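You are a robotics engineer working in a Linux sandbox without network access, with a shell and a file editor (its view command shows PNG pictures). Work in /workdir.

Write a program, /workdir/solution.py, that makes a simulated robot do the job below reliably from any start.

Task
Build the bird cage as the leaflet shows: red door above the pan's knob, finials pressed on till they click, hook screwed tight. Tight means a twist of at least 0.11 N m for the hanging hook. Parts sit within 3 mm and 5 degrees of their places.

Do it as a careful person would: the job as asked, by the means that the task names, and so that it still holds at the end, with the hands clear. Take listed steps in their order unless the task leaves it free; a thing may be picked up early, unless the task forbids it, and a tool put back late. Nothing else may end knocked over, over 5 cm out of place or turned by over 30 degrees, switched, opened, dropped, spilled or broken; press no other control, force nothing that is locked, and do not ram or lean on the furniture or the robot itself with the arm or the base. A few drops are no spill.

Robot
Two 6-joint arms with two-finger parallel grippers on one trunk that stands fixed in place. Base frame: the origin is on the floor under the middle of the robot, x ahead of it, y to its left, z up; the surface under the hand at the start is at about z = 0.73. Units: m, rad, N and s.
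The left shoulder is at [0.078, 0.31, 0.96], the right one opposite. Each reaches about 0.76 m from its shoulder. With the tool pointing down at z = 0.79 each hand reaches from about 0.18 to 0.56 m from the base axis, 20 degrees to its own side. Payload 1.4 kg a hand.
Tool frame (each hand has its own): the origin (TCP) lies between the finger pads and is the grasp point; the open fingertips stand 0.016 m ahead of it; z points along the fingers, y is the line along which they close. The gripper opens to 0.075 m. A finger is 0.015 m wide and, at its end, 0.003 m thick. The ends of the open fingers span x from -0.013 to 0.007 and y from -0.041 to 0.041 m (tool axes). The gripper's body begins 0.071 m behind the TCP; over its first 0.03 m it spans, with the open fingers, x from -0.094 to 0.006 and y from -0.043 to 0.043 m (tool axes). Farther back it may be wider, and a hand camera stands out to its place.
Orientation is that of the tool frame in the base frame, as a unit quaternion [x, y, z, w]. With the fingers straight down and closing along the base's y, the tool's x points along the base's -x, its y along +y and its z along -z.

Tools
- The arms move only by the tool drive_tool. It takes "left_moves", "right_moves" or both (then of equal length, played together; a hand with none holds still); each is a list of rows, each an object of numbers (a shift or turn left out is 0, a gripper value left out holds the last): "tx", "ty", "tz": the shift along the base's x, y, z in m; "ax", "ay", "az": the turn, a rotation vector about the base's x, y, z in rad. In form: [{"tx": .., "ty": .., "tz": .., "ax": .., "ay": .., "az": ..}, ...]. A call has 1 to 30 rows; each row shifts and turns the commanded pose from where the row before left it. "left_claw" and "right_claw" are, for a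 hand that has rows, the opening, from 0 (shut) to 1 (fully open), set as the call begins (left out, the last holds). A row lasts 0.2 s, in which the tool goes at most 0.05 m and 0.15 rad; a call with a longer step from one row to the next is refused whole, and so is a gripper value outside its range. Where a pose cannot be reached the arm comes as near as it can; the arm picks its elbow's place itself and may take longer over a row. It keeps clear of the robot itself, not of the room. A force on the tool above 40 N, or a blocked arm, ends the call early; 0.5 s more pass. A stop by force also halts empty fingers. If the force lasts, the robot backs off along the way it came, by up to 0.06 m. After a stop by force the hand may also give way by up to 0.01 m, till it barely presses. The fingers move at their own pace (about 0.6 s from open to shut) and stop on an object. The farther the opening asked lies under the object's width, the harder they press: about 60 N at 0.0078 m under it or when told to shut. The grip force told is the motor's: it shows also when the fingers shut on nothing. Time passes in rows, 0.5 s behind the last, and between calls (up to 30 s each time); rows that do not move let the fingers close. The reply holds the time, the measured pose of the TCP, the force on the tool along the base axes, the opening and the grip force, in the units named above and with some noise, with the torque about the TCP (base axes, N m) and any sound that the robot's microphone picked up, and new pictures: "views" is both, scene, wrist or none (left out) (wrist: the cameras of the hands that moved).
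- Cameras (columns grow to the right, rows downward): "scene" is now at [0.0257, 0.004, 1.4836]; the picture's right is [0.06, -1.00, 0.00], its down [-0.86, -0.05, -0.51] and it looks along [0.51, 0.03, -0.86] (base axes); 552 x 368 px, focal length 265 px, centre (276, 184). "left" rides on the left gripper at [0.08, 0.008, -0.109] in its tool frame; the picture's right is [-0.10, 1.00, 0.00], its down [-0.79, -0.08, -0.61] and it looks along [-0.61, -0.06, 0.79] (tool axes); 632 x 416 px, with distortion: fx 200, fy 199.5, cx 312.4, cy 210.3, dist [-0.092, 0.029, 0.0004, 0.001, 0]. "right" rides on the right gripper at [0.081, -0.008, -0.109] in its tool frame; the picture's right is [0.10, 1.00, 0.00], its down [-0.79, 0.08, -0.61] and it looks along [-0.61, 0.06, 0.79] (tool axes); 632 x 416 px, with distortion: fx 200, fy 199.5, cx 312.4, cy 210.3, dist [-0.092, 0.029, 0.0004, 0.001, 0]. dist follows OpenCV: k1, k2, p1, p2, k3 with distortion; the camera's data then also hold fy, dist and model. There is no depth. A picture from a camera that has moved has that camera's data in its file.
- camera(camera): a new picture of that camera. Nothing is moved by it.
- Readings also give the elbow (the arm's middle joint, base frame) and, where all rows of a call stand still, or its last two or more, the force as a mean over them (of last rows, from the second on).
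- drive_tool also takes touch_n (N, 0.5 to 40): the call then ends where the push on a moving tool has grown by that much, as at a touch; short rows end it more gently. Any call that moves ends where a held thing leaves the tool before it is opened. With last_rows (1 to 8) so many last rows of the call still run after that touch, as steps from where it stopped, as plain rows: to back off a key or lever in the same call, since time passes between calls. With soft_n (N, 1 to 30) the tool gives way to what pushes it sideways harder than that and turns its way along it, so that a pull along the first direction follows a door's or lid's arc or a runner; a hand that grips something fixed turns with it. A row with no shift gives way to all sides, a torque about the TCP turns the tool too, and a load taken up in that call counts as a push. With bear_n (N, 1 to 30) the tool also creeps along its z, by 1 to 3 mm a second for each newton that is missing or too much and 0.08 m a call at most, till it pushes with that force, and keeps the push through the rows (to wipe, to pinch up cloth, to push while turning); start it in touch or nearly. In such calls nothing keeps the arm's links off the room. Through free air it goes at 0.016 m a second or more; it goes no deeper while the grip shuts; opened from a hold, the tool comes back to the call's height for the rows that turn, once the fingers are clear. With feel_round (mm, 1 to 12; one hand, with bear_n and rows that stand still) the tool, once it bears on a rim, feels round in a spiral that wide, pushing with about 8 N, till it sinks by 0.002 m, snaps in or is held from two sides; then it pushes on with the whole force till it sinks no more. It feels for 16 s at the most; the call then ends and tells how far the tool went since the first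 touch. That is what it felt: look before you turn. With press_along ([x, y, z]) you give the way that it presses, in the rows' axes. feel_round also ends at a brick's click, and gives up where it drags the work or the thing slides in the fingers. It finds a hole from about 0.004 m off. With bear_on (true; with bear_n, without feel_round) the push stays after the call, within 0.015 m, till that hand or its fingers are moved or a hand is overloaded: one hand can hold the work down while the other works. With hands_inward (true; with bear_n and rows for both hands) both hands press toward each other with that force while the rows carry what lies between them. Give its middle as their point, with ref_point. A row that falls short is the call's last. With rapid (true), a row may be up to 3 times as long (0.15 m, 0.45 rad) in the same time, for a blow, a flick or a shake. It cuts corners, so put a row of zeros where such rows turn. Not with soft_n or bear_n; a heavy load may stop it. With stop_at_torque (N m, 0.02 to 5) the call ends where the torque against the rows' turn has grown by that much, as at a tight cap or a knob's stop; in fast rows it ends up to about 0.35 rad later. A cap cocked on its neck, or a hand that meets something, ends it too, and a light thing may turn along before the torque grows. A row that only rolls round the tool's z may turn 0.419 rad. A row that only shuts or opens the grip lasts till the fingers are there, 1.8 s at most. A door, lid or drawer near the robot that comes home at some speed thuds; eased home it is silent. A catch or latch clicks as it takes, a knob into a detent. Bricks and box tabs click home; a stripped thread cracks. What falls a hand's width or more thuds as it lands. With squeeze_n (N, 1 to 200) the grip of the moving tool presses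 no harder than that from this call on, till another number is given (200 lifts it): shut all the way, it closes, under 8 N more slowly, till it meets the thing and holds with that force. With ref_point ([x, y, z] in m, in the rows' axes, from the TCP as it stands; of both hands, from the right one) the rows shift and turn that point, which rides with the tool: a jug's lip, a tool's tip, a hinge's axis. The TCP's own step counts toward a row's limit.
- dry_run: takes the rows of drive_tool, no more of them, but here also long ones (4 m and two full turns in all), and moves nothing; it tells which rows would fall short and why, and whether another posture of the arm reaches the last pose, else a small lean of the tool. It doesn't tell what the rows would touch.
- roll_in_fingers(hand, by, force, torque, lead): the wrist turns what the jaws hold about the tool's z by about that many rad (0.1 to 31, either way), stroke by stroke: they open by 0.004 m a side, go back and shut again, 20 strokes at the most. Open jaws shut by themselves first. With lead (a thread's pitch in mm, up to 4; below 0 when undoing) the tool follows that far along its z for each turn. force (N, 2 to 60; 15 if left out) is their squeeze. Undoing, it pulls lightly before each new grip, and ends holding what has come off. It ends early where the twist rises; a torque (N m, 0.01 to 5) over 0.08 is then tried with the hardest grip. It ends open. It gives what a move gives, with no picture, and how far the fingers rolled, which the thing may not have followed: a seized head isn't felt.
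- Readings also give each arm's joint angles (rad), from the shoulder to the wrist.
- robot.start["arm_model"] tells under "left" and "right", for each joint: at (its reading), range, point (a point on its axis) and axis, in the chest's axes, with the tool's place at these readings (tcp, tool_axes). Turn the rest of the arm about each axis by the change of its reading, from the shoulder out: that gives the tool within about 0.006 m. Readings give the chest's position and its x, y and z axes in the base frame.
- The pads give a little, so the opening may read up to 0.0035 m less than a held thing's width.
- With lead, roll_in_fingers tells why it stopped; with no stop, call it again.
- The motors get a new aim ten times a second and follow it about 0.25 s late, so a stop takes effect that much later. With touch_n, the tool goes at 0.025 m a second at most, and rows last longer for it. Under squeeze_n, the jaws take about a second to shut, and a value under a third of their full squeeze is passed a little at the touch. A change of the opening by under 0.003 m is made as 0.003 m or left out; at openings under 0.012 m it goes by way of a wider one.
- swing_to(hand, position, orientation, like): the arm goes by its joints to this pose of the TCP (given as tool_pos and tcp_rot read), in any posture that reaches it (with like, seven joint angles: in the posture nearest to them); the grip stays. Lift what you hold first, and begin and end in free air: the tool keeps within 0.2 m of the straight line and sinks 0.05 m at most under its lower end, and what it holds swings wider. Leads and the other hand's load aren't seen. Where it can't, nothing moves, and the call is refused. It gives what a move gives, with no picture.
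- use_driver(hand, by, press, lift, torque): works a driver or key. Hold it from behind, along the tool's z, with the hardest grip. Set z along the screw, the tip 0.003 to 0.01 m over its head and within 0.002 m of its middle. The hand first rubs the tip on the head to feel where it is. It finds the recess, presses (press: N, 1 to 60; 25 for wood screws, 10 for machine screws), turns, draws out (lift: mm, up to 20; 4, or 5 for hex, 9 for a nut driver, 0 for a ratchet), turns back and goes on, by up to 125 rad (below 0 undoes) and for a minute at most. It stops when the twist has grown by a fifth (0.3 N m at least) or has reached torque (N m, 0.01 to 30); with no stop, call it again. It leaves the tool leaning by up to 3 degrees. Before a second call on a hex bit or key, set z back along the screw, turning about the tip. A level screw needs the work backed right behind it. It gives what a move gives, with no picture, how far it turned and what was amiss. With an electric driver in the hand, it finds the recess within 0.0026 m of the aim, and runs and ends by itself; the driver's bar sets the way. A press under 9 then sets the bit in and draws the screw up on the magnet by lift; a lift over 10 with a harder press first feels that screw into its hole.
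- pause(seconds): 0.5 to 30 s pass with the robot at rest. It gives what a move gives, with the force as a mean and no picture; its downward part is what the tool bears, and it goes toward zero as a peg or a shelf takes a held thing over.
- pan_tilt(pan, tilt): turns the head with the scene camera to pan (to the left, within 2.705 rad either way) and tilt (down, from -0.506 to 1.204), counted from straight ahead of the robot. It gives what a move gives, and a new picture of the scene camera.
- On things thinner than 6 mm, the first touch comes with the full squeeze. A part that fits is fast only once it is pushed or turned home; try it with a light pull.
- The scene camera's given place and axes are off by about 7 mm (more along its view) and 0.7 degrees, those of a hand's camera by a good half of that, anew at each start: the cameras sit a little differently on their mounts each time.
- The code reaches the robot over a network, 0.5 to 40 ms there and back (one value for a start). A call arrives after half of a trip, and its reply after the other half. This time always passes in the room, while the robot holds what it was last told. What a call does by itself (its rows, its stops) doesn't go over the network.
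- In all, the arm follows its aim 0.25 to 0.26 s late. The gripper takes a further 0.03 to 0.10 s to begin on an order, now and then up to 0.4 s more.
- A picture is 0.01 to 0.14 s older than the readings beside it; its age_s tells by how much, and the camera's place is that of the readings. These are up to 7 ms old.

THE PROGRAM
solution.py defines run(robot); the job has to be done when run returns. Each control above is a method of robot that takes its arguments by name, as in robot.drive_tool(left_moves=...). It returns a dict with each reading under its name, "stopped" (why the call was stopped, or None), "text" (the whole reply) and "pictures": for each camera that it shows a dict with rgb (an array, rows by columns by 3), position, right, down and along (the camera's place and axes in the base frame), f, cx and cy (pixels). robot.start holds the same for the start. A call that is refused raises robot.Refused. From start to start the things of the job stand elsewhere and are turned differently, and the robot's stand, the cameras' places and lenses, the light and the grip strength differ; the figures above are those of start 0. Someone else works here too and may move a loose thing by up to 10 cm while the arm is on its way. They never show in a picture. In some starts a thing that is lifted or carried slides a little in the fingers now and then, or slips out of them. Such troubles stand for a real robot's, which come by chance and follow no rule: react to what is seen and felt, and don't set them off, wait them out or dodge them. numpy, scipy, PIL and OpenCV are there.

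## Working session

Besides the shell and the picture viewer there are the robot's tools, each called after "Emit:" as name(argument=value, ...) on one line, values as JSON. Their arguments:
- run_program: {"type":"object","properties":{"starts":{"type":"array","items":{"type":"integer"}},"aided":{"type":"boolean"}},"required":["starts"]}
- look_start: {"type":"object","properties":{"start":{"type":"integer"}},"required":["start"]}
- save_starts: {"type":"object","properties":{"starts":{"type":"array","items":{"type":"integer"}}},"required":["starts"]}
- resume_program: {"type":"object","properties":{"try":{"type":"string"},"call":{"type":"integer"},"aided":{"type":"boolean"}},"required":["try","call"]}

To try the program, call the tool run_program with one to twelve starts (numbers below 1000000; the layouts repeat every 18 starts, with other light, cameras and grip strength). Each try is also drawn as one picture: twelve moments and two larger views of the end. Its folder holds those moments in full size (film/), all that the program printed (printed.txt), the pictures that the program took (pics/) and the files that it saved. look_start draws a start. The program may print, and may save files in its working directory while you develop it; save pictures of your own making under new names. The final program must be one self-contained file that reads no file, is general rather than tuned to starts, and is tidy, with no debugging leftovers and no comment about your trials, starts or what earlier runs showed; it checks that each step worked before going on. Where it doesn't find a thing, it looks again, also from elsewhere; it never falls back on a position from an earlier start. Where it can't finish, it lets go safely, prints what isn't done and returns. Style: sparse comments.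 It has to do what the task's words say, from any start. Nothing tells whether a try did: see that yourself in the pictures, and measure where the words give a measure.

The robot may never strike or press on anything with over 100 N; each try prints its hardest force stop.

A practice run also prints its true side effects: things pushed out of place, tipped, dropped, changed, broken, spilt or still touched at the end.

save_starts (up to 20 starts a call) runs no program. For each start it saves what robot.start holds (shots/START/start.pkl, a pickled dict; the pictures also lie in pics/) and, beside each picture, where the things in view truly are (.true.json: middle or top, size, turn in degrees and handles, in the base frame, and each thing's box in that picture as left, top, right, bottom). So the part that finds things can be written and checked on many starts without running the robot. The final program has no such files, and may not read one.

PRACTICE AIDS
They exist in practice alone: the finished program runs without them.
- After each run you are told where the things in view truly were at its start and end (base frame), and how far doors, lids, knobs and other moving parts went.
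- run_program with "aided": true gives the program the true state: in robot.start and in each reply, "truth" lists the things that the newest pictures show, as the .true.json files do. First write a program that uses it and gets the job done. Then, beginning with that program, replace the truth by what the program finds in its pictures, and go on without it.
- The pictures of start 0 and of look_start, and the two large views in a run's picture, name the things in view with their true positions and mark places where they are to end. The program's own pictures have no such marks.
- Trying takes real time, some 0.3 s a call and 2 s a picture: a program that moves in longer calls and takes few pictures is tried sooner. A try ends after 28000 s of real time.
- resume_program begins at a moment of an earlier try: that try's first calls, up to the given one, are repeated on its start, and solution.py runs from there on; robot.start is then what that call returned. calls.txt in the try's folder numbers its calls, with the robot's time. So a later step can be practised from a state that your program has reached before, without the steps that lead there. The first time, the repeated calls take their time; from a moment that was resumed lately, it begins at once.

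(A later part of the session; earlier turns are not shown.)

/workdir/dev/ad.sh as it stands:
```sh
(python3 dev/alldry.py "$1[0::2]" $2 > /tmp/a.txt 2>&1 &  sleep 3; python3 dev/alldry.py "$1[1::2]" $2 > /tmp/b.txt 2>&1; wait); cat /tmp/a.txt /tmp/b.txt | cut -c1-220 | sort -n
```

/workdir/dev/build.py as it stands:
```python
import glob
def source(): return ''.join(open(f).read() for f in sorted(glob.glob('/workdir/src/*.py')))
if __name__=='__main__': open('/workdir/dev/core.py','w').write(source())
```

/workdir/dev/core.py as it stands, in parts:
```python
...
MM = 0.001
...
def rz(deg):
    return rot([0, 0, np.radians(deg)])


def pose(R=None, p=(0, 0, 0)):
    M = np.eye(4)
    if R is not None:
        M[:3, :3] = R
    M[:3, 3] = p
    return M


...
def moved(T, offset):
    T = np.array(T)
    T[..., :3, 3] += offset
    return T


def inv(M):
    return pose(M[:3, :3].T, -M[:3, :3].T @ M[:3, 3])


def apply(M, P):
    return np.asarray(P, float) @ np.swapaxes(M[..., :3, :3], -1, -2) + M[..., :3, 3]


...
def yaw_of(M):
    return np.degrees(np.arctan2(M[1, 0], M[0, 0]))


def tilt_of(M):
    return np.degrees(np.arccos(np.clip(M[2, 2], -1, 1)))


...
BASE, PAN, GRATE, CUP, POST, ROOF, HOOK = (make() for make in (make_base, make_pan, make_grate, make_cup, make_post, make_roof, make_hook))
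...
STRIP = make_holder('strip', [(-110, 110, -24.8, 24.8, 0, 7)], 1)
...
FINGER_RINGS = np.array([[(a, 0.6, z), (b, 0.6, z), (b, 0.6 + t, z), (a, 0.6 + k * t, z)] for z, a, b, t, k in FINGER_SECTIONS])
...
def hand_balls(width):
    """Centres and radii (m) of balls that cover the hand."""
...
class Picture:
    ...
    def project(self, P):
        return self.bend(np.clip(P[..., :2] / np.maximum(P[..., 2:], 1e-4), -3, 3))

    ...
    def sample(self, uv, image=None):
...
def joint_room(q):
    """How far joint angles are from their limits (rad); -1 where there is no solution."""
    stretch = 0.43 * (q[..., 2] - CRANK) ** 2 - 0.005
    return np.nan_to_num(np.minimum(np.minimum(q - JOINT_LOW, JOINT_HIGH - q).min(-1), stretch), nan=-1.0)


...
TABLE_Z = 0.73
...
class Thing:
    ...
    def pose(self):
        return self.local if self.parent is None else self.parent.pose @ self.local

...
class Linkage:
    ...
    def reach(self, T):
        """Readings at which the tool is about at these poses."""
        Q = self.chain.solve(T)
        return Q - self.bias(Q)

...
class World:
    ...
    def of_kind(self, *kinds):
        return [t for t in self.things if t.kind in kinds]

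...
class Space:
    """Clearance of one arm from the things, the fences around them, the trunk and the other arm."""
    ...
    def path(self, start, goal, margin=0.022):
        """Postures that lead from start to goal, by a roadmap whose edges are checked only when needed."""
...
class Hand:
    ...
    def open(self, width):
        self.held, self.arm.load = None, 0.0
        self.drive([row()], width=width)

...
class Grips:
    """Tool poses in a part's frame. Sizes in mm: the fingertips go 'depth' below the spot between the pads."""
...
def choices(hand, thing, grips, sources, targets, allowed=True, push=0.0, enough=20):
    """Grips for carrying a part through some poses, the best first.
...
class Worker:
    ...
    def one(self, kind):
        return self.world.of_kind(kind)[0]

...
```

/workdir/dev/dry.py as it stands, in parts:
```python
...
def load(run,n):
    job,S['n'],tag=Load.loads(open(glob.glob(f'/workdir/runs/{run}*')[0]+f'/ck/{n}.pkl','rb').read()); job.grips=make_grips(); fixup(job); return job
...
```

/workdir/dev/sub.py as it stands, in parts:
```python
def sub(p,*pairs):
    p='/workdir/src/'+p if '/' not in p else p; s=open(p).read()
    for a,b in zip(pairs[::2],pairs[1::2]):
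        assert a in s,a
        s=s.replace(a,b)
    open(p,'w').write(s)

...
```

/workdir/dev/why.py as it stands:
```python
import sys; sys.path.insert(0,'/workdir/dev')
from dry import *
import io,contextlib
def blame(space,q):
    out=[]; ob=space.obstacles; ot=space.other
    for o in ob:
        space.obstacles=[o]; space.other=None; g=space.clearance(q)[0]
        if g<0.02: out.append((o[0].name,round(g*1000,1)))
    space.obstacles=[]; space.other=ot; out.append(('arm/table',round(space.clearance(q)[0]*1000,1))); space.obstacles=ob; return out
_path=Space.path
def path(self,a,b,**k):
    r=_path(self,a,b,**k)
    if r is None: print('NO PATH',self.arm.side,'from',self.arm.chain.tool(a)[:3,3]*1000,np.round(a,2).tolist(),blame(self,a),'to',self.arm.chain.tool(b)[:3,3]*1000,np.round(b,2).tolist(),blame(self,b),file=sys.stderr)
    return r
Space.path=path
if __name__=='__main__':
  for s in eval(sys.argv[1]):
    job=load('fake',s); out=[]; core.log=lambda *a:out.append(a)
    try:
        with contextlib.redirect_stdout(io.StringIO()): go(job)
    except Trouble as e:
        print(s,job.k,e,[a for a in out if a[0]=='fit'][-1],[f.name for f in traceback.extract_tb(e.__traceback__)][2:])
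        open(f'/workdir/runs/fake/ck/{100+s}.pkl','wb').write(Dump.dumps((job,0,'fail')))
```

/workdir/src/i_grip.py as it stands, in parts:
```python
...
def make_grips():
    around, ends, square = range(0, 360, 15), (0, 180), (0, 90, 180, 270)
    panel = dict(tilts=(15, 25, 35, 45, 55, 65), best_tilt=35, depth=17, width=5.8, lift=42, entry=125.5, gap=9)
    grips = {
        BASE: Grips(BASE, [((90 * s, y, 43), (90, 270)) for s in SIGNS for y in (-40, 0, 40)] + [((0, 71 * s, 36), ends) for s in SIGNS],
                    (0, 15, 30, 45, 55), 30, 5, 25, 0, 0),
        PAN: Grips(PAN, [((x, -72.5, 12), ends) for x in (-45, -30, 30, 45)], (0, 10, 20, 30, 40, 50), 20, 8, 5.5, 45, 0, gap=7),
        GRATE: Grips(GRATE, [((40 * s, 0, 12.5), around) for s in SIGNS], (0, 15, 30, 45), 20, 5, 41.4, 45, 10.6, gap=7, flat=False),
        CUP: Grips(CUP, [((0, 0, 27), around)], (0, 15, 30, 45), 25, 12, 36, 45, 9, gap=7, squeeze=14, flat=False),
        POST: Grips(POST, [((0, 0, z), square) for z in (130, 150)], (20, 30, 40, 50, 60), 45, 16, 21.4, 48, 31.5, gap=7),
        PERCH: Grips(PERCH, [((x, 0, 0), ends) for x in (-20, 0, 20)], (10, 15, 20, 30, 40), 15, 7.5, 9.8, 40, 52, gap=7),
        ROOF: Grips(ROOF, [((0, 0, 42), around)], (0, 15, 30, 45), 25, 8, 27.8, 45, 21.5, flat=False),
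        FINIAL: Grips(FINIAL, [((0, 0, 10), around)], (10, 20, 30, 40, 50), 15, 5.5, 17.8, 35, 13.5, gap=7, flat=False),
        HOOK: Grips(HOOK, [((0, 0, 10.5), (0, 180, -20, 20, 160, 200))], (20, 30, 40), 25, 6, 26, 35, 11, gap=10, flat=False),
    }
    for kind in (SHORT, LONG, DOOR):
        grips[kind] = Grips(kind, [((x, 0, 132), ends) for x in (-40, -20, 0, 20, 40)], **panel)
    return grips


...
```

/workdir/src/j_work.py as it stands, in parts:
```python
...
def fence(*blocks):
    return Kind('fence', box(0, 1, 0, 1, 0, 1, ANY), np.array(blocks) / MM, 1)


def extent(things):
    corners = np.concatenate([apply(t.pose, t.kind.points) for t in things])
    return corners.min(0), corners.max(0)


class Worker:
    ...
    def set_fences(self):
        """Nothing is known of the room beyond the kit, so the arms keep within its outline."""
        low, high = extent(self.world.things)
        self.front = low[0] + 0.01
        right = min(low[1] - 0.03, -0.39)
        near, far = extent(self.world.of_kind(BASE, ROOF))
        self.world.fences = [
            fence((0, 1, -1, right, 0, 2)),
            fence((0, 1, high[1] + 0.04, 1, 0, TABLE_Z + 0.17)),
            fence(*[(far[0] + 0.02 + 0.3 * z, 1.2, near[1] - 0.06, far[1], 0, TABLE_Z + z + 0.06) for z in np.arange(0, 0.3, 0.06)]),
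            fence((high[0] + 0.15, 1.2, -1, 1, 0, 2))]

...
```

```bash
cd /workdir && cat > dev/x5.py <<'E'
import sys; sys.path.insert(0,'/workdir/dev')
from dry import *
ring=np.array([(13.8*np.cos(a),0,42.1+13.8*np.sin(a)) for a in np.radians(np.arange(0,360,5))])*MM
rings=FINGER_RINGS
pts=[]
for a,b in zip(rings,rings[1:]):
    for t in np.linspace(0,1,30):
        r=a+(b-a)*t
        for i in range(4):
            for u in np.linspace(0,1,20): pts.append(r[i]+(r[(i+1)%4]-r[i])*u)
pts=np.array(pts)+(0,12.5,0); pts=np.r_[pts,pts*(1,-1,1)]*MM
for tilt in (20,30,40,50,60):
    g=Grips(HOOK,[((0,0,10.5),(0,))],(tilt,),25,6,26,35,11,gap=10)
    G=g.poses[0]; P=apply(G,pts)
    hb=hand_balls(.026); hb=hb[hb[:,3]>0]
    print(tilt,'x-axis z %.2f'%G[2,0],G[:3,3]*1000,[round(1000*(cdist(P,ring@rz(a).T).min()-.0021),1) for a in range(0,91,15)],'palm',round(1000*(cdist(apply(G,hb[:,:3]),ring)-hb[:,3:]).min()-2.1,1))
E
python3 dev/x5.py; ls runs; cat dev/exp.py
```

```text
20 x-axis z -0.34 [-4.6  0.  21.7] [np.float64(11.0), np.float64(7.4), np.float64(4.1), np.float64(1.3), np.float64(-0.9), np.float64(-1.8), np.float64(-1.8)] palm 27.7
30 x-axis z -0.50 [-6.6  0.  21.5] [np.float64(11.0), np.float64(7.5), np.float64(4.1), np.float64(1.3), np.float64(-0.8), np.float64(-1.9), np.float64(-1.8)] palm 30.0
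40 x-axis z -0.64 [-8.6  0.  20.7] [np.float64(11.0), np.float64(7.5), np.float64(4.1), np.float64(1.3), np.float64(-0.8), np.float64(-2.0), np.float64(-1.7)] palm 33.5
50 x-axis z -0.77 [-10.5   0.   19.5] [np.float64(11.0), np.float64(7.4), np.float64(4.1), np.float64(1.3), np.float64(-0.9), np.float64(-1.9), np.float64(-1.9)] palm 37.8
60 x-axis z -0.87 [-12.1   0.   17.9] [np.float64(11.0), np.float64(7.4), np.float64(4.1), np.float64(1.2), np.float64(-0.9), np.float64(-0.7), np.float64(1.4)] palm 42.7
002_start1
003_start1
004_start1
005_start1
006_start1
006_start4
007_start18
007_start19
007_start20
007_start21
007_start22
007_start24
007_start25
008_start22
009_start22
010_start22
011_start22
012_start22
013_start22
014_start22
015_start22
016_start22
017_start22
018_start22
fake
def experiment(job):
    thing,choice=job.state; hand=choice.hand; roof=job.one(ROOF); base=job.one(BASE); world=job.world
    def rel(): return inv(roof.pose)@thing.pose
    def tell(tag): log(tag,rel()[:3,3]*1000,'yaw %.0f'%yaw_of(rel()),np.degrees(rotvec(rel()[:3,:3]@rz(-yaw_of(rel())))),'F',hand.force,'M',hand.torque*100,[(t['yaw'],t['foot_top_z']) for t in S.get('truth',[]) if 'hook' in str(t)])
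    G=inv(choice.frame)@choice.pose
    def tool(h,yaw): return roof.pose@at(0,0,h+10.5,yaw)@G
    def arc(h,a,b): return [tool(h,y) for y in np.linspace(a,b,8)[1:]]
    def heading(): return yaw_of(inv(roof.pose)@hand.pose@inv(G))

    y=heading(); T=hand.pose
    for k in range(1,9):
        hand.line(tool(47,y-3*k),force=0*UP); r=job.rig.call('pause',seconds=0.5); hand.look(roof); log('cmd',3*k,'hand %.1f'%(y-heading()),r['right_torque'],r['right_force'],[(t['yaw']) for t in S.get('truth',[]) if 'hook' in str(t) or 'roof' in str(t)])
    hand.line(hand.pose,force=0*UP)
    hand.drive([row()],width=0,squeeze_n=200); y=heading()
    for k in range(1,9):
        hand.line(tool(47,y-3*k),force=0*UP); r=job.rig.call('pause',seconds=0.5); hand.look(roof); log('cmd',3*k,'hand %.1f'%(y-heading()),r['right_torque'],r['right_force'],[(t['yaw']) for t in S.get('truth',[]) if 'hook' in str(t) or 'roof' in str(t)])
```

```bash
cd /workdir && cat > dev/x4.py <<'E'
import sys; sys.path.insert(0,'/workdir/dev')
from why import *
for s in range(18):
  job=load('fake',s); thing=job.one(HOOK); hand=job.hands['right']
  g=Grips(HOOK, [((0, 0, 10.5), (0,180,-20,20,160,200,-35,35,145,215))], (10,20, 30, 40,50), 25, 6, 26, 35, 11, gap=10, flat=False)
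  print(s,(thing.pose[:3,3]*1000).round(),round(yaw_of(thing.pose)),[(round(yaw_of(c.frame)),round(180-tilt_of(c.pose)),round(float(c.score),2)) for c in choices(hand,thing,g,[],[(None,[thing.pose,moved(thing.pose,.035*UP)])])][:6])
  if s==1:
    sp=Space(job.world,hand.arm,g.opening,[thing],np.zeros((0,3)),alone=True)
    for G,f,a in zip(g.poses,g.frames,g.aways):
        Q=hand.arm.reach(np.array([thing.pose@moved(G,d*a) for d in (0,.05)]))
        if joint_room(Q).min()>-.2: print('   ',round(yaw_of(f)),round(180-tilt_of(G)),joint_room(Q)*100,blame(sp,Q[0]),blame(sp,Q[1]))
E
python3 dev/x4.py; python3 - <<'E'
import json,glob
for s in range(18):
    for f in glob.glob(f'/workdir/shots/{s}/pics/*.true.json'):
        for t in json.load(open(f))['things']:
            if 'hook' in t['name']: print(s,t['centre'],t['yaw']); break
E
```

```text
0 [ 619. -347.  737.] -80 [(20, 40, 0.06), (35, 30, 0.05), (20, 30, -0.04), (35, 40, -0.1)]
1 [ 584. -331.  737.] -68 []
    0 10 [6.  2.7] [('base', np.float64(11.6)), ('pan', np.float64(11.6)), ('grate', np.float64(11.6)), ('roof', np.float64(11.6)), ('cup', np.float64(11.6)), ('cup', np.float64(11.6)), ('post block', np.float64(11.6)), ('post', np.float64(11.6)), ('post', np.float64(11.6)), ('post', np.float64(11.6)), ('post', np.float64(11.6)), ('perch rest', np.float64(11.6)), ('perch', np.float64(11.6)), ('perch', np.float64(11.6)), ('rack', np.float64(11.6)), ('short panel', np.float64(11.6)), ('short panel', np.float64(11.6)), ('plain panel', np.float64(11.6)), ('door panel', np.float64(11.6)), ('strip', np.float64(4.6)), ('finial', np.float64(11.6)), ('finial', np.float64(11.6)), ('finial', np.float64(11.6)), ('finial', np.float64(10.3)), ('fence', np.float64(11.6)), ('fence', np.float64(11.6)), ('fence', np.float64(-7.3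)), ('fence', np.float64(11.6)), ('trunk', np.float64(11.6)), ('arm/table', np.float64(11.6))] [('fence', np.float64(1.4)), ('arm/table', np.float64(40.0))]
    0 20 [18.2 15.6] [('base', np.float64(11.6)), ('pan', np.float64(11.6)), ('grate', np.float64(11.6)), ('roof', np.float64(11.6)), ('cup', np.float64(11.6)), ('cup', np.float64(11.6)), ('post block', np.float64(11.6)), ('post', np.float64(11.6)), ('post', np.float64(11.6)), ('post', np.float64(11.6)), ('post', np.float64(11.6)), ('perch rest', np.float64(11.6)), ('perch', np.float64(11.6)), ('perch', np.float64(11.6)), ('rack', np.float64(11.6)), ('short panel', np.float64(11.6)), ('short panel', np.float64(11.6)), ('plain panel', np.float64(11.6)), ('door panel', np.float64(11.6)), ('strip', np.float64(4.6)), ('finial', np.float64(11.6)), ('finial', np.float64(11.6)), ('finial', np.float64(11.6)), ('finial', np.float64(11.0)), ('fence', np.float64(11.6)), ('fence', np.float64(11.6)), ('fence', np.float64(-8.7)), ('fence', np.float64(11.6)), ('trunk', np.float64(11.6)), ('arm/table', np.float64(11.6))] [('fence', np.float64(1.0)), ('arm/table', np.float64(40.0))]
    0 30 [29.1 27. ] [('base', np.float64(11.6)), ('pan', np.float64(11.6)), ('grate', np.float64(11.6)), ('roof', np.float64(11.6)), ('cup', np.float64(11.6)), ('cup', np.float64(11.6)), ('post block', np.float64(11.6)), ('post', np.float64(11.6)), ('post', np.float64(11.6)), ('post', np.float64(11.6)), ('post', np.float64(11.6)), ('perch rest', np.float64(11.6)), ('perch', np.float64(11.6)), ('perch', np.float64(11.6)), ('rack', np.float64(11.6)), ('short panel', np.float64(11.6)), ('short panel', np.float64(11.6)), ('plain panel', np.float64(11.6)), ('door panel', np.float64(11.6)), ('strip', np.float64(4.6)), ('finial', np.float64(11.6)), ('finial', np.float64(11.6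)), ('finial', np.float64(11.6)), ('finial', np.float64(11.6)), ('fence', np.float64(11.6)), ('fence', np.float64(11.6)), ('fence', np.float64(-2.1)), ('fence', np.float64(11.6)), ('trunk', np.float64(11.6)), ('arm/table', np.float64(11.6))] [('fence', np.float64(1.8)), ('arm/table', np.float64(40.0))]
    0 40 [38.3 36.7] [('base', np.float64(11.6)), ('pan', np.float64(11.6)), ('grate', np.float64(11.6)), ('roof', np.float64(11.6)), ('cup', np.float64(11.6)), ('cup', np.float64(11.6)), ('post block', np.float64(11.6)), ('post', np.float64(11.6)), ('post', np.float64(11.6)), ('post', np.float64(11.6)), ('post', np.float64(11.6)), ('perch rest', np.float64(11.6)), ('perch', np.float64(11.6)), ('perch', np.float64(11.6)), ('rack', np.float64(11.6)), ('short panel', np.float64(11.6)), ('short panel', np.float64(11.6)), ('plain panel', np.float64(11.6)), ('door panel', np.float64(11.6)), ('strip', np.float64(4.6)), ('finial', np.float64(11.6)), ('finial', np.float64(11.6)), ('finial', np.float64(11.6)), ('finial', np.float64(11.6)), ('fence', np.float64(11.6)), ('fence', np.float64(11.6)), ('fence', np.float64(0.0)), ('fence', np.float64(11.6)), ('trunk', np.float64(11.6)), ('arm/table', np.float64(11.6))] [('fence', np.float64(3.0)), ('arm/table', np.float64(40.0))]
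    0 50 [45.6 44.2] [('base', np.float64(11.6)), ('pan', np.float64(11.6)), ('grate', np.float64(11.6)), ('roof', np.float64(-9.4)), ('cup', np.float64(11.6)), ('cup', np.float64(11.6)), ('post block', np.float64(11.6)), ('post', np.float64(11.6)), ('post', np.float64(11.6)), ('post', np.float64(11.6)), ('post', np.float64(11.6)), ('perch rest', np.float64(11.6)), ('perch', np.float64(11.6)), ('perch', np.float64(11.6)), ('rack', np.float64(11.6)), ('short panel', np.float64(11.6)), ('short panel', np.float64(11.6)), ('plain panel', np.float64(11.6)), ('door panel', np.float64(11.6)), ('strip', np.float64(4.6)), ('finial', np.float64(11.6)), ('finial', np.float64(11.6)), ('finial', np.float64(11.6)), ('finial', np.float64(11.6)), ('fence', np.float64(11.6)), ('fence', np.float64(11.6)), ('fence', np.float64(0.0)), ('fence', np.float64(11.6)), ('trunk', np.float64(11.6)), ('arm/table', np.float64(11.6))] [('roof', np.float64(12.6)), ('fence', np.float64(4.2)), ('arm/table', np.float64(40.0))]
    180 10 [ 5.6 -3.4] [('base', np.float64(11.6)), ('pan', np.float64(11.6)), ('grate', np.float64(11.6)), ('roof', np.float64(11.6)), ('cup', np.float64(11.6)), ('cup', np.float64(11.6)), ('post block', np.float64(11.6)), ('post', np.float64(11.6)), ('post', np.float64(11.6)), ('post', np.float64(11.6)), ('post', np.float64(11.6)), ('perch rest', np.float64(11.6)), ('perch', np.float64(11.6)), ('perch', np.float64(11.6)), ('rack', np.float64(11.6)), ('short panel', np.float64(11.6)), ('short panel', np.float64(11.6)), ('plain panel', np.float64(11.6)), ('door panel', np.float64(11.6)), ('strip', np.float64(4.6)), ('finial', np.float64(11.6)), ('finial', np.float64(11.6)), ('finial', np.float64(11.6)), ('finial', np.float64(10.3)), ('fence', np.float64(6.3)), ('fence', np.float64(11.6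)), ('fence', np.float64(-4.1)), ('fence', np.float64(11.6)), ('trunk', np.float64(11.6)), ('arm/table', np.float64(11.6))] [('fence', np.float64(2.2)), ('fence', np.float64(0.0)), ('arm/table', np.float64(40.0))]
    -20 10 [5.9 1.6] [('base', np.float64(11.6)), ('pan', np.float64(11.6)), ('grate', np.float64(11.6)), ('roof', np.float64(11.6)), ('cup', np.float64(11.6)), ('cup', np.float64(11.6)), ('post block', np.float64(11.6)), ('post', np.float64(11.6)), ('post', np.float64(11.6)), ('post', np.float64(11.6)), ('post', np.float64(11.6)), ('perch rest', np.float64(11.6)), ('perch', np.float64(11.6)), ('perch', np.float64(11.6)), ('rack', np.float64(11.6)), ('short panel', np.float64(11.6)), ('short panel', np.float64(11.6)), ('plain panel', np.float64(11.6)), ('door panel', np.float64(11.6)), ('strip', np.float64(4.6)), ('finial', np.float64(11.6)), ('finial', np.float64(11.6)), ('finial', np.float64(11.6)), ('finial', np.float64(10.1)), ('fence', np.float64(11.6)), ('fence', np.float64(11.6)), ('fence', np.float64(-7.7)), ('fence', np.float64(11.6)), ('trunk', np.float64(11.6)), ('arm/table', np.float64(11.6))] [('fence', np.float64(0.0)), ('arm/table', np.float64(40.0))]
    -20 20 [7.6 3.1] [('base', np.float64(11.6)), ('pan', np.float64(11.6)), ('grate', np.float64(11.6)), ('roof', np.float64(11.6)), ('cup', np.float64(11.6)), ('cup', np.float64(11.6)), ('post block', np.float64(11.6)), ('post', np.float64(11.6)), ('post', np.float64(11.6)), ('post', np.float64(11.6)), ('post', np.float64(11.6)), ('perch rest', np.float64(11.6)), ('perch', np.float64(11.6)), ('perch', np.float64(11.6)), ('rack', np.float64(11.6)), ('short panel', np.float64(11.6)), ('short panel', np.float64(11.6)), ('plain panel', np.float64(11.6)), ('door panel', np.float64(11.6)), ('strip', np.float64(4.6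)), ('finial', np.float64(11.6)), ('finial', np.float64(11.6)), ('finial', np.float64(11.6)), ('finial', np.float64(10.5)), ('fence', np.float64(11.6)), ('fence', np.float64(11.6)), ('fence', np.float64(-7.9)), ('fence', np.float64(11.6)), ('trunk', np.float64(11.6)), ('arm/table', np.float64(11.6))] [('fence', np.float64(0.0)), ('arm/table', np.float64(40.0))]
    -20 30 [7.3 2.5] [('base', np.float64(11.6)), ('pan', np.float64(11.6)), ('grate', np.float64(11.6)), ('roof', np.float64(11.6)), ('cup', np.float64(11.6)), ('cup', np.float64(11.6)), ('post block', np.float64(11.6)), ('post', np.float64(11.6)), ('post', np.float64(11.6)), ('post', np.float64(11.6)), ('post', np.float64(11.6)), ('perch rest', np.float64(11.6)), ('perch', np.float64(11.6)), ('perch', np.float64(11.6)), ('rack', np.float64(11.6)), ('short panel', np.float64(11.6)), ('short panel', np.float64(11.6)), ('plain panel', np.float64(11.6)), ('door panel', np.float64(11.6)), ('strip', np.float64(4.6)), ('finial', np.float64(11.6)), ('finial', np.float64(11.6)), ('finial', np.float64(11.6)), ('finial', np.float64(11.6)), ('fence', np.float64(11.6)), ('fence', np.float64(11.6)), ('fence', np.float64(-8.0)), ('fence', np.float64(11.6)), ('trunk', np.float64(11.6)), ('arm/table', np.float64(11.6))] [('fence', np.float64(0.0)), ('arm/table', np.float64(40.0))]
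    20 10 [6.1 3.7] [('base', np.float64(11.6)), ('pan', np.float64(11.6)), ('grate', np.float64(11.6)), ('roof', np.float64(11.6)), ('cup', np.float64(11.6)), ('cup', np.float64(11.6)), ('post block', np.float64(11.6)), ('post', np.float64(11.6)), ('post', np.float64(11.6)), ('post', np.float64(11.6)), ('post', np.float64(11.6)), ('perch rest', np.float64(11.6)), ('perch', np.float64(11.6)), ('perch', np.float64(11.6)), ('rack', np.float64(11.6)), ('short panel', np.float64(11.6)), ('short panel', np.float64(11.6)), ('plain panel', np.float64(11.6)), ('door panel', np.float64(11.6)), ('strip', np.float64(4.6)), ('finial', np.float64(11.6)), ('finial', np.float64(11.6)), ('finial', np.float64(11.6)), ('finial', np.float64(6.4)), ('fence', np.float64(11.6)), ('fence', np.float64(11.6)), ('fence', np.float64(-10.0)), ('fence', np.float64(11.6)), ('trunk', np.float64(11.6)), ('arm/table', np.float64(11.6))] [('fence', np.float64(1.0)), ('arm/table', np.float64(40.0))]
    20 20 [27.2 26.4] [('base', np.float64(11.6)), ('pan', np.float64(11.6)), ('grate', np.float64(11.6)), ('roof', np.float64(11.6)), ('cup', np.float64(11.6)), ('cup', np.float64(11.6)), ('post block', np.float64(11.6)), ('post', np.float64(11.6)), ('post', np.float64(11.6)), ('post', np.float64(11.6)), ('post', np.float64(11.6)), ('perch rest', np.float64(11.6)), ('perch', np.float64(11.6)), ('perch', np.float64(11.6)), ('rack', np.float64(11.6)), ('short panel', np.float64(11.6)), ('short panel', np.float64(11.6)), ('plain panel', np.float64(11.6)), ('door panel', np.float64(11.6)), ('strip', np.float64(4.6)), ('finial', np.float64(11.6)), ('finial', np.float64(11.6)), ('finial', np.float64(11.6)), ('finial', np.float64(5.4)), ('fence', np.float64(11.6)), ('fence', np.float64(11.6)), ('fence', np.float64(-4.5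)), ('fence', np.float64(11.6)), ('trunk', np.float64(11.6)), ('arm/table', np.float64(11.6))] [('fence', np.float64(-0.3)), ('arm/table', np.float64(40.0))]
    20 30 [48. 49.] [('base', np.float64(11.6)), ('pan', np.float64(11.6)), ('grate', np.float64(11.6)), ('roof', np.float64(11.6)), ('cup', np.float64(11.6)), ('cup', np.float64(11.6)), ('post block', np.float64(11.6)), ('post', np.float64(11.6)), ('post', np.float64(11.6)), ('post', np.float64(11.6)), ('post', np.float64(11.6)), ('perch rest', np.float64(11.6)), ('perch', np.float64(11.6)), ('perch', np.float64(11.6)), ('rack', np.float64(11.6)), ('short panel', np.float64(11.6)), ('short panel', np.float64(11.6)), ('plain panel', np.float64(11.6)), ('door panel', np.float64(11.6)), ('strip', np.float64(4.6)), ('finial', np.float64(11.6)), ('finial', np.float64(11.6)), ('finial', np.float64(11.6)), ('finial', np.float64(5.4)), ('fence', np.float64(11.6)), ('fence', np.float64(11.6)), ('fence', np.float64(0.0)), ('fence', np.float64(11.6)), ('trunk', np.float64(11.6)), ('arm/table', np.float64(11.6))] [('fence', np.float64(8.0)), ('arm/table', np.float64(40.0))]
    20 40 [67.7 70.9] [('base', np.float64(11.6)), ('pan', np.float64(11.6)), ('grate', np.float64(11.6)), ('roof', np.float64(11.6)), ('cup', np.float64(11.6)), ('cup', np.float64(11.6)), ('post block', np.float64(11.6)), ('post', np.float64(11.6)), ('post', np.float64(11.6)), ('post', np.float64(11.6)), ('post', np.float64(11.6)), ('perch rest', np.float64(11.6)), ('perch', np.float64(11.6)), ('perch', np.float64(11.6)), ('rack', np.float64(11.6)), ('short panel', np.float64(11.6)), ('short panel', np.float64(11.6)), ('plain panel', np.float64(11.6)), ('door panel', np.float64(11.6)), ('strip', np.float64(4.6)), ('finial', np.float64(11.6)), ('finial', np.float64(11.6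)), ('finial', np.float64(11.6)), ('finial', np.float64(6.1)), ('fence', np.float64(11.6)), ('fence', np.float64(11.6)), ('fence', np.float64(0.0)), ('fence', np.float64(11.6)), ('trunk', np.float64(11.6)), ('arm/table', np.float64(11.6))] [('fence', np.float64(10.5)), ('arm/table', np.float64(40.0))]
    20 50 [72.7 70.5] [('base', np.float64(11.6)), ('pan', np.float64(11.6)), ('grate', np.float64(11.6)), ('roof', np.float64(-2.9)), ('cup', np.float64(11.6)), ('cup', np.float64(11.6)), ('post block', np.float64(11.6)), ('post', np.float64(11.6)), ('post', np.float64(11.6)), ('post', np.float64(11.6)), ('post', np.float64(11.6)), ('perch rest', np.float64(11.6)), ('perch', np.float64(11.6)), ('perch', np.float64(11.6)), ('rack', np.float64(11.6)), ('short panel', np.float64(11.6)), ('short panel', np.float64(11.6)), ('plain panel', np.float64(11.6)), ('door panel', np.float64(11.6)), ('strip', np.float64(4.6)), ('finial', np.float64(11.6)), ('finial', np.float64(11.6)), ('finial', np.float64(11.6)), ('finial', np.float64(6.8)), ('fence', np.float64(11.6)), ('fence', np.float64(11.6)), ('fence', np.float64(0.0)), ('fence', np.float64(11.6)), ('trunk', np.float64(11.6)), ('arm/table', np.float64(11.6))] [('fence', np.float64(13.0)), ('arm/table', np.float64(40.0))]
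    160 10 [5.8 1. ] [('base', np.float64(11.6)), ('pan', np.float64(11.6)), ('grate', np.float64(11.6)), ('roof', np.float64(11.6)), ('cup', np.float64(11.6)), ('cup', np.float64(11.6)), ('post block', np.float64(11.6)), ('post', np.float64(11.6)), ('post', np.float64(11.6)), ('post', np.float64(11.6)), ('post', np.float64(11.6)), ('perch rest', np.float64(11.6)), ('perch', np.float64(11.6)), ('perch', np.float64(11.6)), ('rack', np.float64(11.6)), ('short panel', np.float64(11.6)), ('short panel', np.float64(11.6)), ('plain panel', np.float64(11.6)), ('door panel', np.float64(11.6)), ('strip', np.float64(4.6)), ('finial', np.float64(11.6)), ('finial', np.float64(11.6)), ('finial', np.float64(11.6)), ('finial', np.float64(6.4)), ('fence', np.float64(-1.2)), ('fence', np.float64(11.6)), ('fence', np.float64(-8.1)), ('fence', np.float64(11.6)), ('trunk', np.float64(11.6)), ('arm/table', np.float64(11.6))] [('fence', np.float64(-5.6)), ('fence', np.float64(2.4)), ('arm/table', np.float64(40.0))]
    -35 10 [5.7 0.7] [('base', np.float64(11.6)), ('pan', np.float64(11.6)), ('grate', np.float64(11.6)), ('roof', np.float64(11.6)), ('cup', np.float64(11.6)), ('cup', np.float64(11.6)), ('post block', np.float64(11.6)), ('post', np.float64(11.6)), ('post', np.float64(11.6)), ('post', np.float64(11.6)), ('post', np.float64(11.6)), ('perch rest', np.float64(11.6)), ('perch', np.float64(11.6)), ('perch', np.float64(11.6)), ('rack', np.float64(11.6)), ('short panel', np.float64(11.6)), ('short panel', np.float64(11.6)), ('plain panel', np.float64(11.6)), ('door panel', np.float64(11.6)), ('strip', np.float64(4.6)), ('finial', np.float64(11.6)), ('finial', np.float64(11.6)), ('finial', np.float64(11.6)), ('finial', np.float64(7.9)), ('fence', np.float64(11.6)), ('fence', np.float64(11.6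)), ('fence', np.float64(-10.0)), ('fence', np.float64(11.6)), ('trunk', np.float64(11.6)), ('arm/table', np.float64(11.6))] [('fence', np.float64(0.0)), ('arm/table', np.float64(40.0))]
    35 10 [6.1 4.2] [('base', np.float64(11.6)), ('pan', np.float64(11.6)), ('grate', np.float64(11.6)), ('roof', np.float64(11.6)), ('cup', np.float64(11.6)), ('cup', np.float64(11.6)), ('post block', np.float64(11.6)), ('post', np.float64(11.6)), ('post', np.float64(11.6)), ('post', np.float64(11.6)), ('post', np.float64(11.6)), ('perch rest', np.float64(11.6)), ('perch', np.float64(11.6)), ('perch', np.float64(11.6)), ('rack', np.float64(11.6)), ('short panel', np.float64(11.6)), ('short panel', np.float64(11.6)), ('plain panel', np.float64(11.6)), ('door panel', np.float64(11.6)), ('strip', np.float64(4.6)), ('finial', np.float64(11.6)), ('finial', np.float64(11.6)), ('finial', np.float64(11.6)), ('finial', np.float64(9.4)), ('fence', np.float64(11.6)), ('fence', np.float64(11.6)), ('fence', np.float64(-10.0)), ('fence', np.float64(11.6)), ('trunk', np.float64(11.6)), ('arm/table', np.float64(11.6))] [('fence', np.float64(-9.0)), ('arm/table', np.float64(40.0))]
    35 20 [32.2 32.5] [('base', np.float64(11.6)), ('pan', np.float64(11.6)), ('grate', np.float64(11.6)), ('roof', np.float64(11.6)), ('cup', np.float64(11.6)), ('cup', np.float64(11.6)), ('post block', np.float64(11.6)), ('post', np.float64(11.6)), ('post', np.float64(11.6)), ('post', np.float64(11.6)), ('post', np.float64(11.6)), ('perch rest', np.float64(11.6)), ('perch', np.float64(11.6)), ('perch', np.float64(11.6)), ('rack', np.float64(11.6)), ('short panel', np.float64(11.6)), ('short panel', np.float64(11.6)), ('plain panel', np.float64(11.6)), ('door panel', np.float64(11.6)), ('strip', np.float64(4.6)), ('finial',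 np.float64(11.6)), ('finial', np.float64(11.6)), ('finial', np.float64(11.6)), ('finial', np.float64(6.3)), ('fence', np.float64(11.6)), ('fence', np.float64(11.6)), ('fence', np.float64(-10.0)), ('fence', np.float64(11.6)), ('trunk', np.float64(11.6)), ('arm/table', np.float64(11.6))] [('fence', np.float64(-6.2)), ('arm/table', np.float64(40.0))]
    35 30 [58.5 61.4] [('base', np.float64(11.6)), ('pan', np.float64(11.6)), ('grate', np.float64(11.6)), ('roof', np.float64(11.6)), ('cup', np.float64(11.6)), ('cup', np.float64(11.6)), ('post block', np.float64(11.6)), ('post', np.float64(11.6)), ('post', np.float64(11.6)), ('post', np.float64(11.6)), ('post', np.float64(11.6)), ('perch rest', np.float64(11.6)), ('perch', np.float64(11.6)), ('perch', np.float64(11.6)), ('rack', np.float64(11.6)), ('short panel', np.float64(11.6)), ('short panel', np.float64(11.6)), ('plain panel', np.float64(11.6)), ('door panel', np.float64(11.6)), ('strip', np.float64(4.6)), ('finial', np.float64(11.6)), ('finial', np.float64(11.6)), ('finial', np.float64(11.6)), ('finial', np.float64(3.6)), ('fence', np.float64(11.6)), ('fence', np.float64(11.6)), ('fence', np.float64(0.0)), ('fence', np.float64(11.6)), ('trunk', np.float64(11.6)), ('arm/table', np.float64(11.6))] [('fence', np.float64(13.6)), ('arm/table', np.float64(40.0))]
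    35 40 [83.9 90.3] [('base', np.float64(11.6)), ('pan', np.float64(11.6)), ('grate', np.float64(11.6)), ('roof', np.float64(11.6)), ('cup', np.float64(11.6)), ('cup', np.float64(11.6)), ('post block', np.float64(11.6)), ('post', np.float64(11.6)), ('post', np.float64(11.6)), ('post', np.float64(11.6)), ('post', np.float64(11.6)), ('perch rest', np.float64(11.6)), ('perch', np.float64(11.6)), ('perch', np.float64(11.6)), ('rack', np.float64(11.6)), ('short panel', np.float64(11.6)), ('short panel', np.float64(11.6)), ('plain panel', np.float64(11.6)), ('door panel', np.float64(11.6)), ('strip', np.float64(4.6)), ('finial', np.float64(11.6)), ('finial', np.float64(11.6)), ('finial', np.float64(11.6)), ('finial', np.float64(1.6)), ('fence', np.float64(11.6)), ('fence', np.float64(11.6)), ('fence', np.float64(0.7)), ('fence', np.float64(11.6)), ('trunk', np.float64(11.6)), ('arm/table', np.float64(11.6))] [('fence', np.float64(17.0)), ('arm/table', np.float64(40.0))]
    35 50 [92.2 90.2] [('base', np.float64(11.6)), ('pan', np.float64(11.6)), ('grate', np.float64(11.6)), ('roof', np.float64(5.3)), ('cup', np.float64(11.6)), ('cup', np.float64(11.6)), ('post block', np.float64(11.6)), ('post', np.float64(11.6)), ('post', np.float64(11.6)), ('post', np.float64(11.6)), ('post', np.float64(11.6)), ('perch rest', np.float64(11.6)), ('perch', np.float64(11.6)), ('perch', np.float64(11.6)), ('rack', np.float64(11.6)), ('short panel', np.float64(11.6)), ('short panel', np.float64(11.6)), ('plain panel', np.float64(11.6)), ('door panel', np.float64(11.6)), ('strip', np.float64(4.6)), ('finial', np.float64(11.6)), ('finial', np.float64(11.6)), ('finial', np.float64(11.6)), ('finial', np.float64(0.3)), ('fence', np.float64(11.6)), ('fence', np.float64(11.6)), ('fence', np.float64(2.0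)), ('fence', np.float64(11.6)), ('trunk', np.float64(11.6)), ('arm/table', np.float64(11.6))] [('arm/table', np.float64(40.0))]
    145 10 [5.9 1.9] [('base', np.float64(11.6)), ('pan', np.float64(11.6)), ('grate', np.float64(11.6)), ('roof', np.float64(11.6)), ('cup', np.float64(11.6)), ('cup', np.float64(11.6)), ('post block', np.float64(11.6)), ('post', np.float64(11.6)), ('post', np.float64(11.6)), ('post', np.float64(11.6)), ('post', np.float64(11.6)), ('perch rest', np.float64(11.6)), ('perch', np.float64(11.6)), ('perch', np.float64(11.6)), ('rack', np.float64(11.6)), ('short panel', np.float64(11.6)), ('short panel', np.float64(11.6)), ('plain panel', np.float64(11.6)), ('door panel', np.float64(11.6)), ('strip', np.float64(4.6)), ('finial', np.float64(11.6)), ('finial', np.float64(11.6)), ('finial', np.float64(11.6)), ('finial', np.float64(9.4)), ('fence', np.float64(1.5)), ('fence', np.float64(11.6)), ('fence', np.float64(-10.0)), ('fence', np.float64(11.6)), ('trunk', np.float64(11.6)), ('arm/table', np.float64(11.6))] [('fence', np.float64(-2.8)), ('fence', np.float64(-3.6)), ('arm/table', np.float64(40.0))]
    145 20 [10.  6.] [('base', np.float64(11.6)), ('pan', np.float64(11.6)), ('grate', np.float64(11.6)), ('roof', np.float64(11.6)), ('cup', np.float64(11.6)), ('cup', np.float64(11.6)), ('post block', np.float64(11.6)), ('post', np.float64(11.6)), ('post', np.float64(11.6)), ('post', np.float64(11.6)), ('post', np.float64(11.6)), ('perch rest', np.float64(11.6)), ('perch', np.float64(11.6)), ('perch', np.float64(11.6)), ('rack', np.float64(11.6)), ('short panel', np.float64(11.6)), ('short panel', np.float64(11.6)), ('plain panel', np.float64(11.6)), ('door panel', np.float64(11.6)), ('strip', np.float64(4.6)), ('finial', np.float64(11.6)), ('finial',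 np.float64(11.6)), ('finial', np.float64(11.6)), ('finial', np.float64(6.3)), ('fence', np.float64(-15.3)), ('fence', np.float64(11.6)), ('fence', np.float64(-5.7)), ('fence', np.float64(11.6)), ('trunk', np.float64(11.6)), ('arm/table', np.float64(11.6))] [('fence', np.float64(-22.0)), ('fence', np.float64(1.9)), ('arm/table', np.float64(40.0))]
    145 30 [12.2  7.9] [('base', np.float64(11.6)), ('pan', np.float64(11.6)), ('grate', np.float64(11.6)), ('roof', np.float64(11.6)), ('cup', np.float64(11.6)), ('cup', np.float64(11.6)), ('post block', np.float64(11.6)), ('post', np.float64(11.6)), ('post', np.float64(11.6)), ('post', np.float64(11.6)), ('post', np.float64(11.6)), ('perch rest', np.float64(11.6)), ('perch', np.float64(11.6)), ('perch', np.float64(11.6)), ('rack', np.float64(11.6)), ('short panel', np.float64(11.6)), ('short panel', np.float64(11.6)), ('plain panel', np.float64(11.6)), ('door panel', np.float64(11.6)), ('strip', np.float64(4.6)), ('finial', np.float64(11.6)), ('finial', np.float64(11.6)), ('finial', np.float64(11.6)), ('finial', np.float64(3.6)), ('fence', np.float64(-22.0)), ('fence', np.float64(11.6)), ('fence', np.float64(0.0)), ('fence', np.float64(11.6)), ('trunk', np.float64(11.6)), ('arm/table', np.float64(11.6))] [('fence', np.float64(-22.0)), ('fence', np.float64(9.4)), ('arm/table', np.float64(40.0))]
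    145 40 [12.1  7.5] [('base', np.float64(11.6)), ('pan', np.float64(11.6)), ('grate', np.float64(11.6)), ('roof', np.float64(11.6)), ('cup', np.float64(11.6)), ('cup', np.float64(11.6)), ('post block', np.float64(11.6)), ('post', np.float64(11.6)), ('post', np.float64(11.6)), ('post', np.float64(11.6)), ('post', np.float64(11.6)), ('perch rest', np.float64(11.6)), ('perch', np.float64(11.6)), ('perch', np.float64(11.6)), ('rack', np.float64(11.6)), ('short panel', np.float64(11.6)), ('short panel', np.float64(11.6)), ('plain panel', np.float64(11.6)), ('door panel', np.float64(11.6)), ('strip', np.float64(4.6)), ('finial', np.float64(11.6)), ('finial', np.float64(11.6)), ('finial', np.float64(11.6)), ('finial', np.float64(1.6)), ('fence', np.float64(-22.0)), ('fence', np.float64(11.6)), ('fence', np.float64(3.2)), ('fence', np.float64(11.6)), ('trunk', np.float64(11.6)), ('arm/table', np.float64(11.6))] [('fence', np.float64(-22.0)), ('arm/table', np.float64(40.0))]
    145 50 [9.4 4.1] [('base', np.float64(11.6)), ('pan', np.float64(11.6)), ('grate', np.float64(11.6)), ('roof', np.float64(11.6)), ('cup', np.float64(11.6)), ('cup', np.float64(11.6)), ('post block', np.float64(11.6)), ('post', np.float64(11.6)), ('post', np.float64(11.6)), ('post', np.float64(11.6)), ('post', np.float64(11.6)), ('perch rest', np.float64(11.6)), ('perch', np.float64(11.6)), ('perch', np.float64(11.6)), ('rack', np.float64(11.6)), ('short panel', np.float64(11.6)), ('short panel', np.float64(11.6)), ('plain panel', np.float64(11.6)), ('door panel', np.float64(11.6)), ('strip', np.float64(4.6)), ('finial', np.float64(11.6)), ('finial', np.float64(11.6)), ('finial', np.float64(11.6)), ('finial', np.float64(0.3)), ('fence', np.float64(-31.1)), ('fence', np.float64(11.6)), ('fence', np.float64(4.7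)), ('fence', np.float64(11.6)), ('trunk', np.float64(11.6)), ('arm/table', np.float64(11.6))] [('fence', np.float64(-50.0)), ('arm/table', np.float64(40.0))]
2 [ 614. -394.  737.] -80 [(20, 40, 0.06), (35, 30, 0.05), (20, 30, -0.0), (35, 40, -0.1), (35, 20, -0.13)]
3 [ 496. -352.  737.] -102 [(35, 20, 0.09), (0, 20, 0.09), (20, 20, 0.09), (20, 30, 0.09), (145, 10, 0.06), (20, 10, 0.06)]
4 [ 611. -408.  737.] -80 [(20, 40, 0.06), (35, 30, 0.05), (20, 30, 0.01), (35, 40, -0.1), (35, 20, -0.12), (0, 40, -0.14)]
5 [ 539. -340.  737.] -95 [(0, 20, 0.09), (20, 20, 0.09), (35, 20, 0.09), (0, 30, 0.09), (20, 30, 0.09), (35, 10, 0.06)]
6 [ 533. -370.  737.] -85 [(-20, 20, 0.09), (160, 20, 0.09), (145, 20, 0.09), (35, 20, 0.09), (20, 20, 0.09), (0, 20, 0.09)]
7 [ 507. -366.  737.] -92 [(35, 20, 0.09), (0, 20, 0.09), (20, 20, 0.09), (20, 30, 0.09), (0, 30, 0.09), (0, 10, 0.06)]
8 [ 440. -492.  737.] -93 [(20, 20, 0.09), (35, 20, 0.09), (0, 20, 0.09), (-20, 20, 0.09), (0, 30, 0.09), (20, 30, 0.09)]
9 [ 545. -450.  737.] -80 [(35, 20, 0.09), (0, 20, 0.09), (20, 20, 0.09), (20, 30, 0.09), (0, 30, 0.09), (20, 40, 0.06)]
10 [ 622. -455.  737.] -80 [(20, 40, 0.06), (35, 30, -0.03), (20, 30, -0.09), (35, 40, -0.1)]
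11 [ 475. -352.  737.] -89 [(35, 20, 0.09), (20, 20, 0.09), (0, 20, 0.09), (20, 30, 0.09), (0, 30, 0.09), (0, 10, 0.06)]
12 [ 541. -437.  737.] -80 [(20, 20, 0.09), (35, 20, 0.09), (0, 20, 0.09), (0, 30, 0.09), (20, 30, 0.09), (0, 40, 0.06)]
13 [ 547. -303.  737.] -80 [(20, 20, 0.09), (0, 20, 0.09), (35, 20, 0.09), (0, 30, 0.09), (20, 30, 0.09), (0, 10, 0.06)]
14 [ 504. -401.  737.] -89 [(0, 20, 0.09), (-20, 20, 0.09), (20, 20, 0.09), (35, 20, 0.09), (20, 30, 0.09), (0, 30, 0.09)]
15 [ 554. -480.  737.] -82 [(35, 20, 0.09), (0, 30, 0.09), (20, 30, 0.09), (20, 20, 0.09), (20, 40, 0.06), (35, 30, 0.05)]
16 [ 491. -522.  737.] -105 [(20, 30, 0.09), (0, 30, 0.09), (20, 40, 0.06), (0, 40, 0.06), (35, 30, 0.05), (0, 50, 0.03)]
17 [ 644. -348.  737.] -80 [(20, 40, -0.09), (35, 40, -0.1), (35, 30, -0.12)]
```

```bash
cd /workdir && sed -i 's/if g<0.02: out.append((o\[0\].name,round(g\*1000,1)))/if g<0.008: out.append((o[0].name,round(float(g)*1000,1)))/' dev/why.py && python3 - <<'E'
import json,glob
for s in (0,1,4,13,17,8):
    T={}
    for f in glob.glob(f'/workdir/shots/{s}/pics/*.true.json'):
        for t in json.load(open(f))['things']: T[t['name']]=t
    print(s,[(n,t.get('centre'),t.get('size'),t.get('yaw')) for n,t in T.items() if 'leaf' in n or n=='cage base' or 'card' in n or 'sheet' in n])
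print(T.keys())
E
cat > dev/x6.py <<'E'
import sys; sys.path.insert(0,'/workdir/dev')
from dry import *
ims=[]
for s in (0,1,4,13,17,8):
    job=load('fake',s); st=pickle.load(open(f'/workdir/shots/{s}/start.pkl','rb')); pic=Picture('scene',st['pictures']['scene'])
    x0,y0=job.one(BASE).pose[:2,3]
    X,Y=np.meshgrid(x0+np.arange(0.25,-0.36,-0.002),y0+np.arange(0.2,-0.7,-0.002),indexing='ij')
    uv=pic.project(apply(inv(pic.read),np.stack([X,Y,0*X+.73],-1)))
    im=np.ascontiguousarray(pic.sample(uv,st['pictures']['scene']['rgb'])[...,::-1])
    for d,c in ((0.103,(0,0,255)),(0.15,(0,255,0)),(-0.3,(255,0,0))): r=int((0.25-d)/.002); im[r,::3]=c
    ims.append(im)
cv2.imwrite('/workdir/v/a.png',np.vstack([np.hstack(ims[:3]),np.hstack(ims[3:])]))
E
python3 dev/x6.py
```

```text
0 [('cage base', [0.592, 0.08, 0.753], [0.206, 0.166, 0.046], -90.0)]
1 [('cage base', [0.492, 0.08, 0.753], [0.206, 0.166, 0.046], -90.0)]
4 [('cage base', [0.544, 0.032, 0.753], [0.206, 0.166, 0.046], -90.0)]
13 [('cage base', [0.492, 0.13, 0.753], [0.206, 0.166, 0.046], -90.0)]
17 [('cage base', [0.592, 0.08, 0.753], [0.206, 0.166, 0.046], -90.0)]
8 [('cage base', [0.492, -0.07, 0.753], [0.206, 0.166, 0.046], -90.0)]
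dict_keys(['cage base', 'sliding pan', 'floor grate', 'feed cup', 'grooved post', 'door panel', 'plain long panel', 'short panel', 'perch', 'cage roof'])
```

View /workdir/v/a.png

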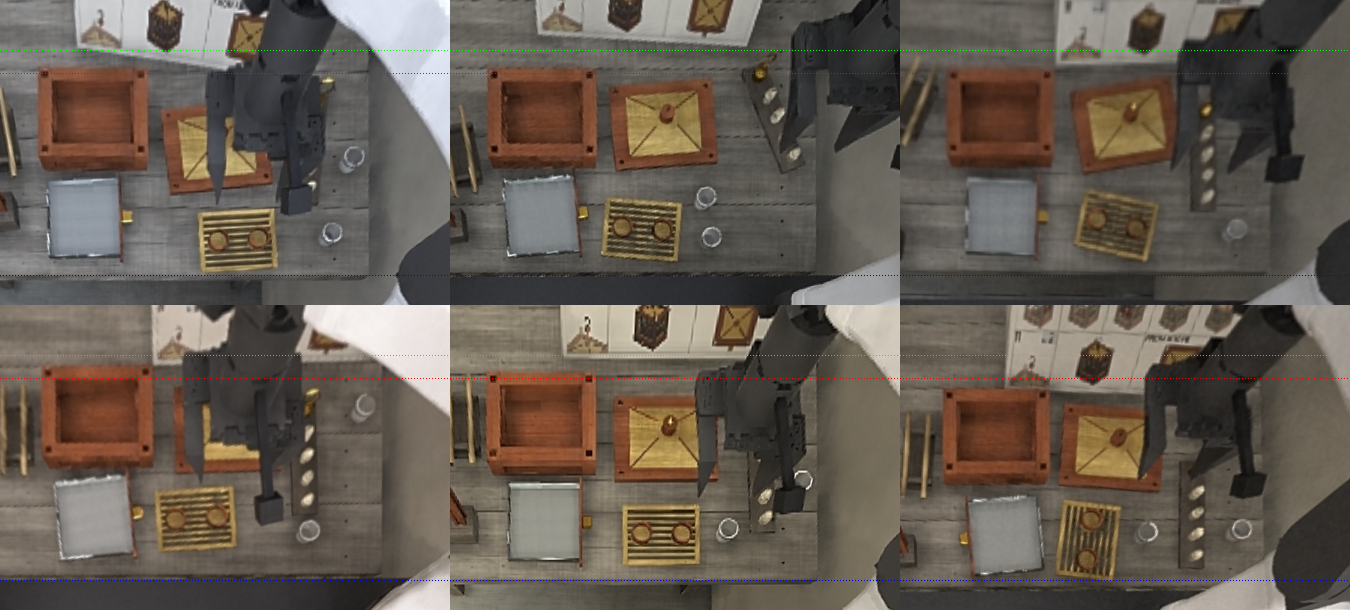

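```bash
cd /workdir && python3 - <<'E'
import sys; sys.path.insert(0,'dev')
from sub import *
sub('j_work.py','''        near, far = extent(self.world.of_kind(BASE, ROOF))
''','''        near, far = extent(self.world.of_kind(BASE, ROOF))
        backs = (far[0], near[1], far[1]), (extent(self.world.of_kind(BASE, ROOF, STRIP))[1][0], near[1] - 0.08, near[1])
''',"fence(*[(far[0] + 0.02 + 0.3 * z, 1.2, near[1] - 0.06, far[1], 0, TABLE_Z + z + 0.06) for z in np.arange(0, 0.3, 0.06)]),",
"fence(*[(x + 0.02 + 0.3 * z, 1.2, a, b, 0, TABLE_Z + z + 0.06) for x, a, b in backs for z in np.arange(0, 0.3, 0.06)]),")
sub('i_grip.py',"(0, 180, -20, 20, 160, 200)","(0, 180, -15, 15, 165, 195, -30, 30, 150, 210)")
E
python3 dev/fake.py >/dev/null && echo "dict()" > dev/cfg.txt && python3 dev/build.py; (bash dev/ad.sh "[1,5,7,11,12,13,14,16]" > /tmp/ad.out 2>&1 &) ; echo started
```

```text
started
```

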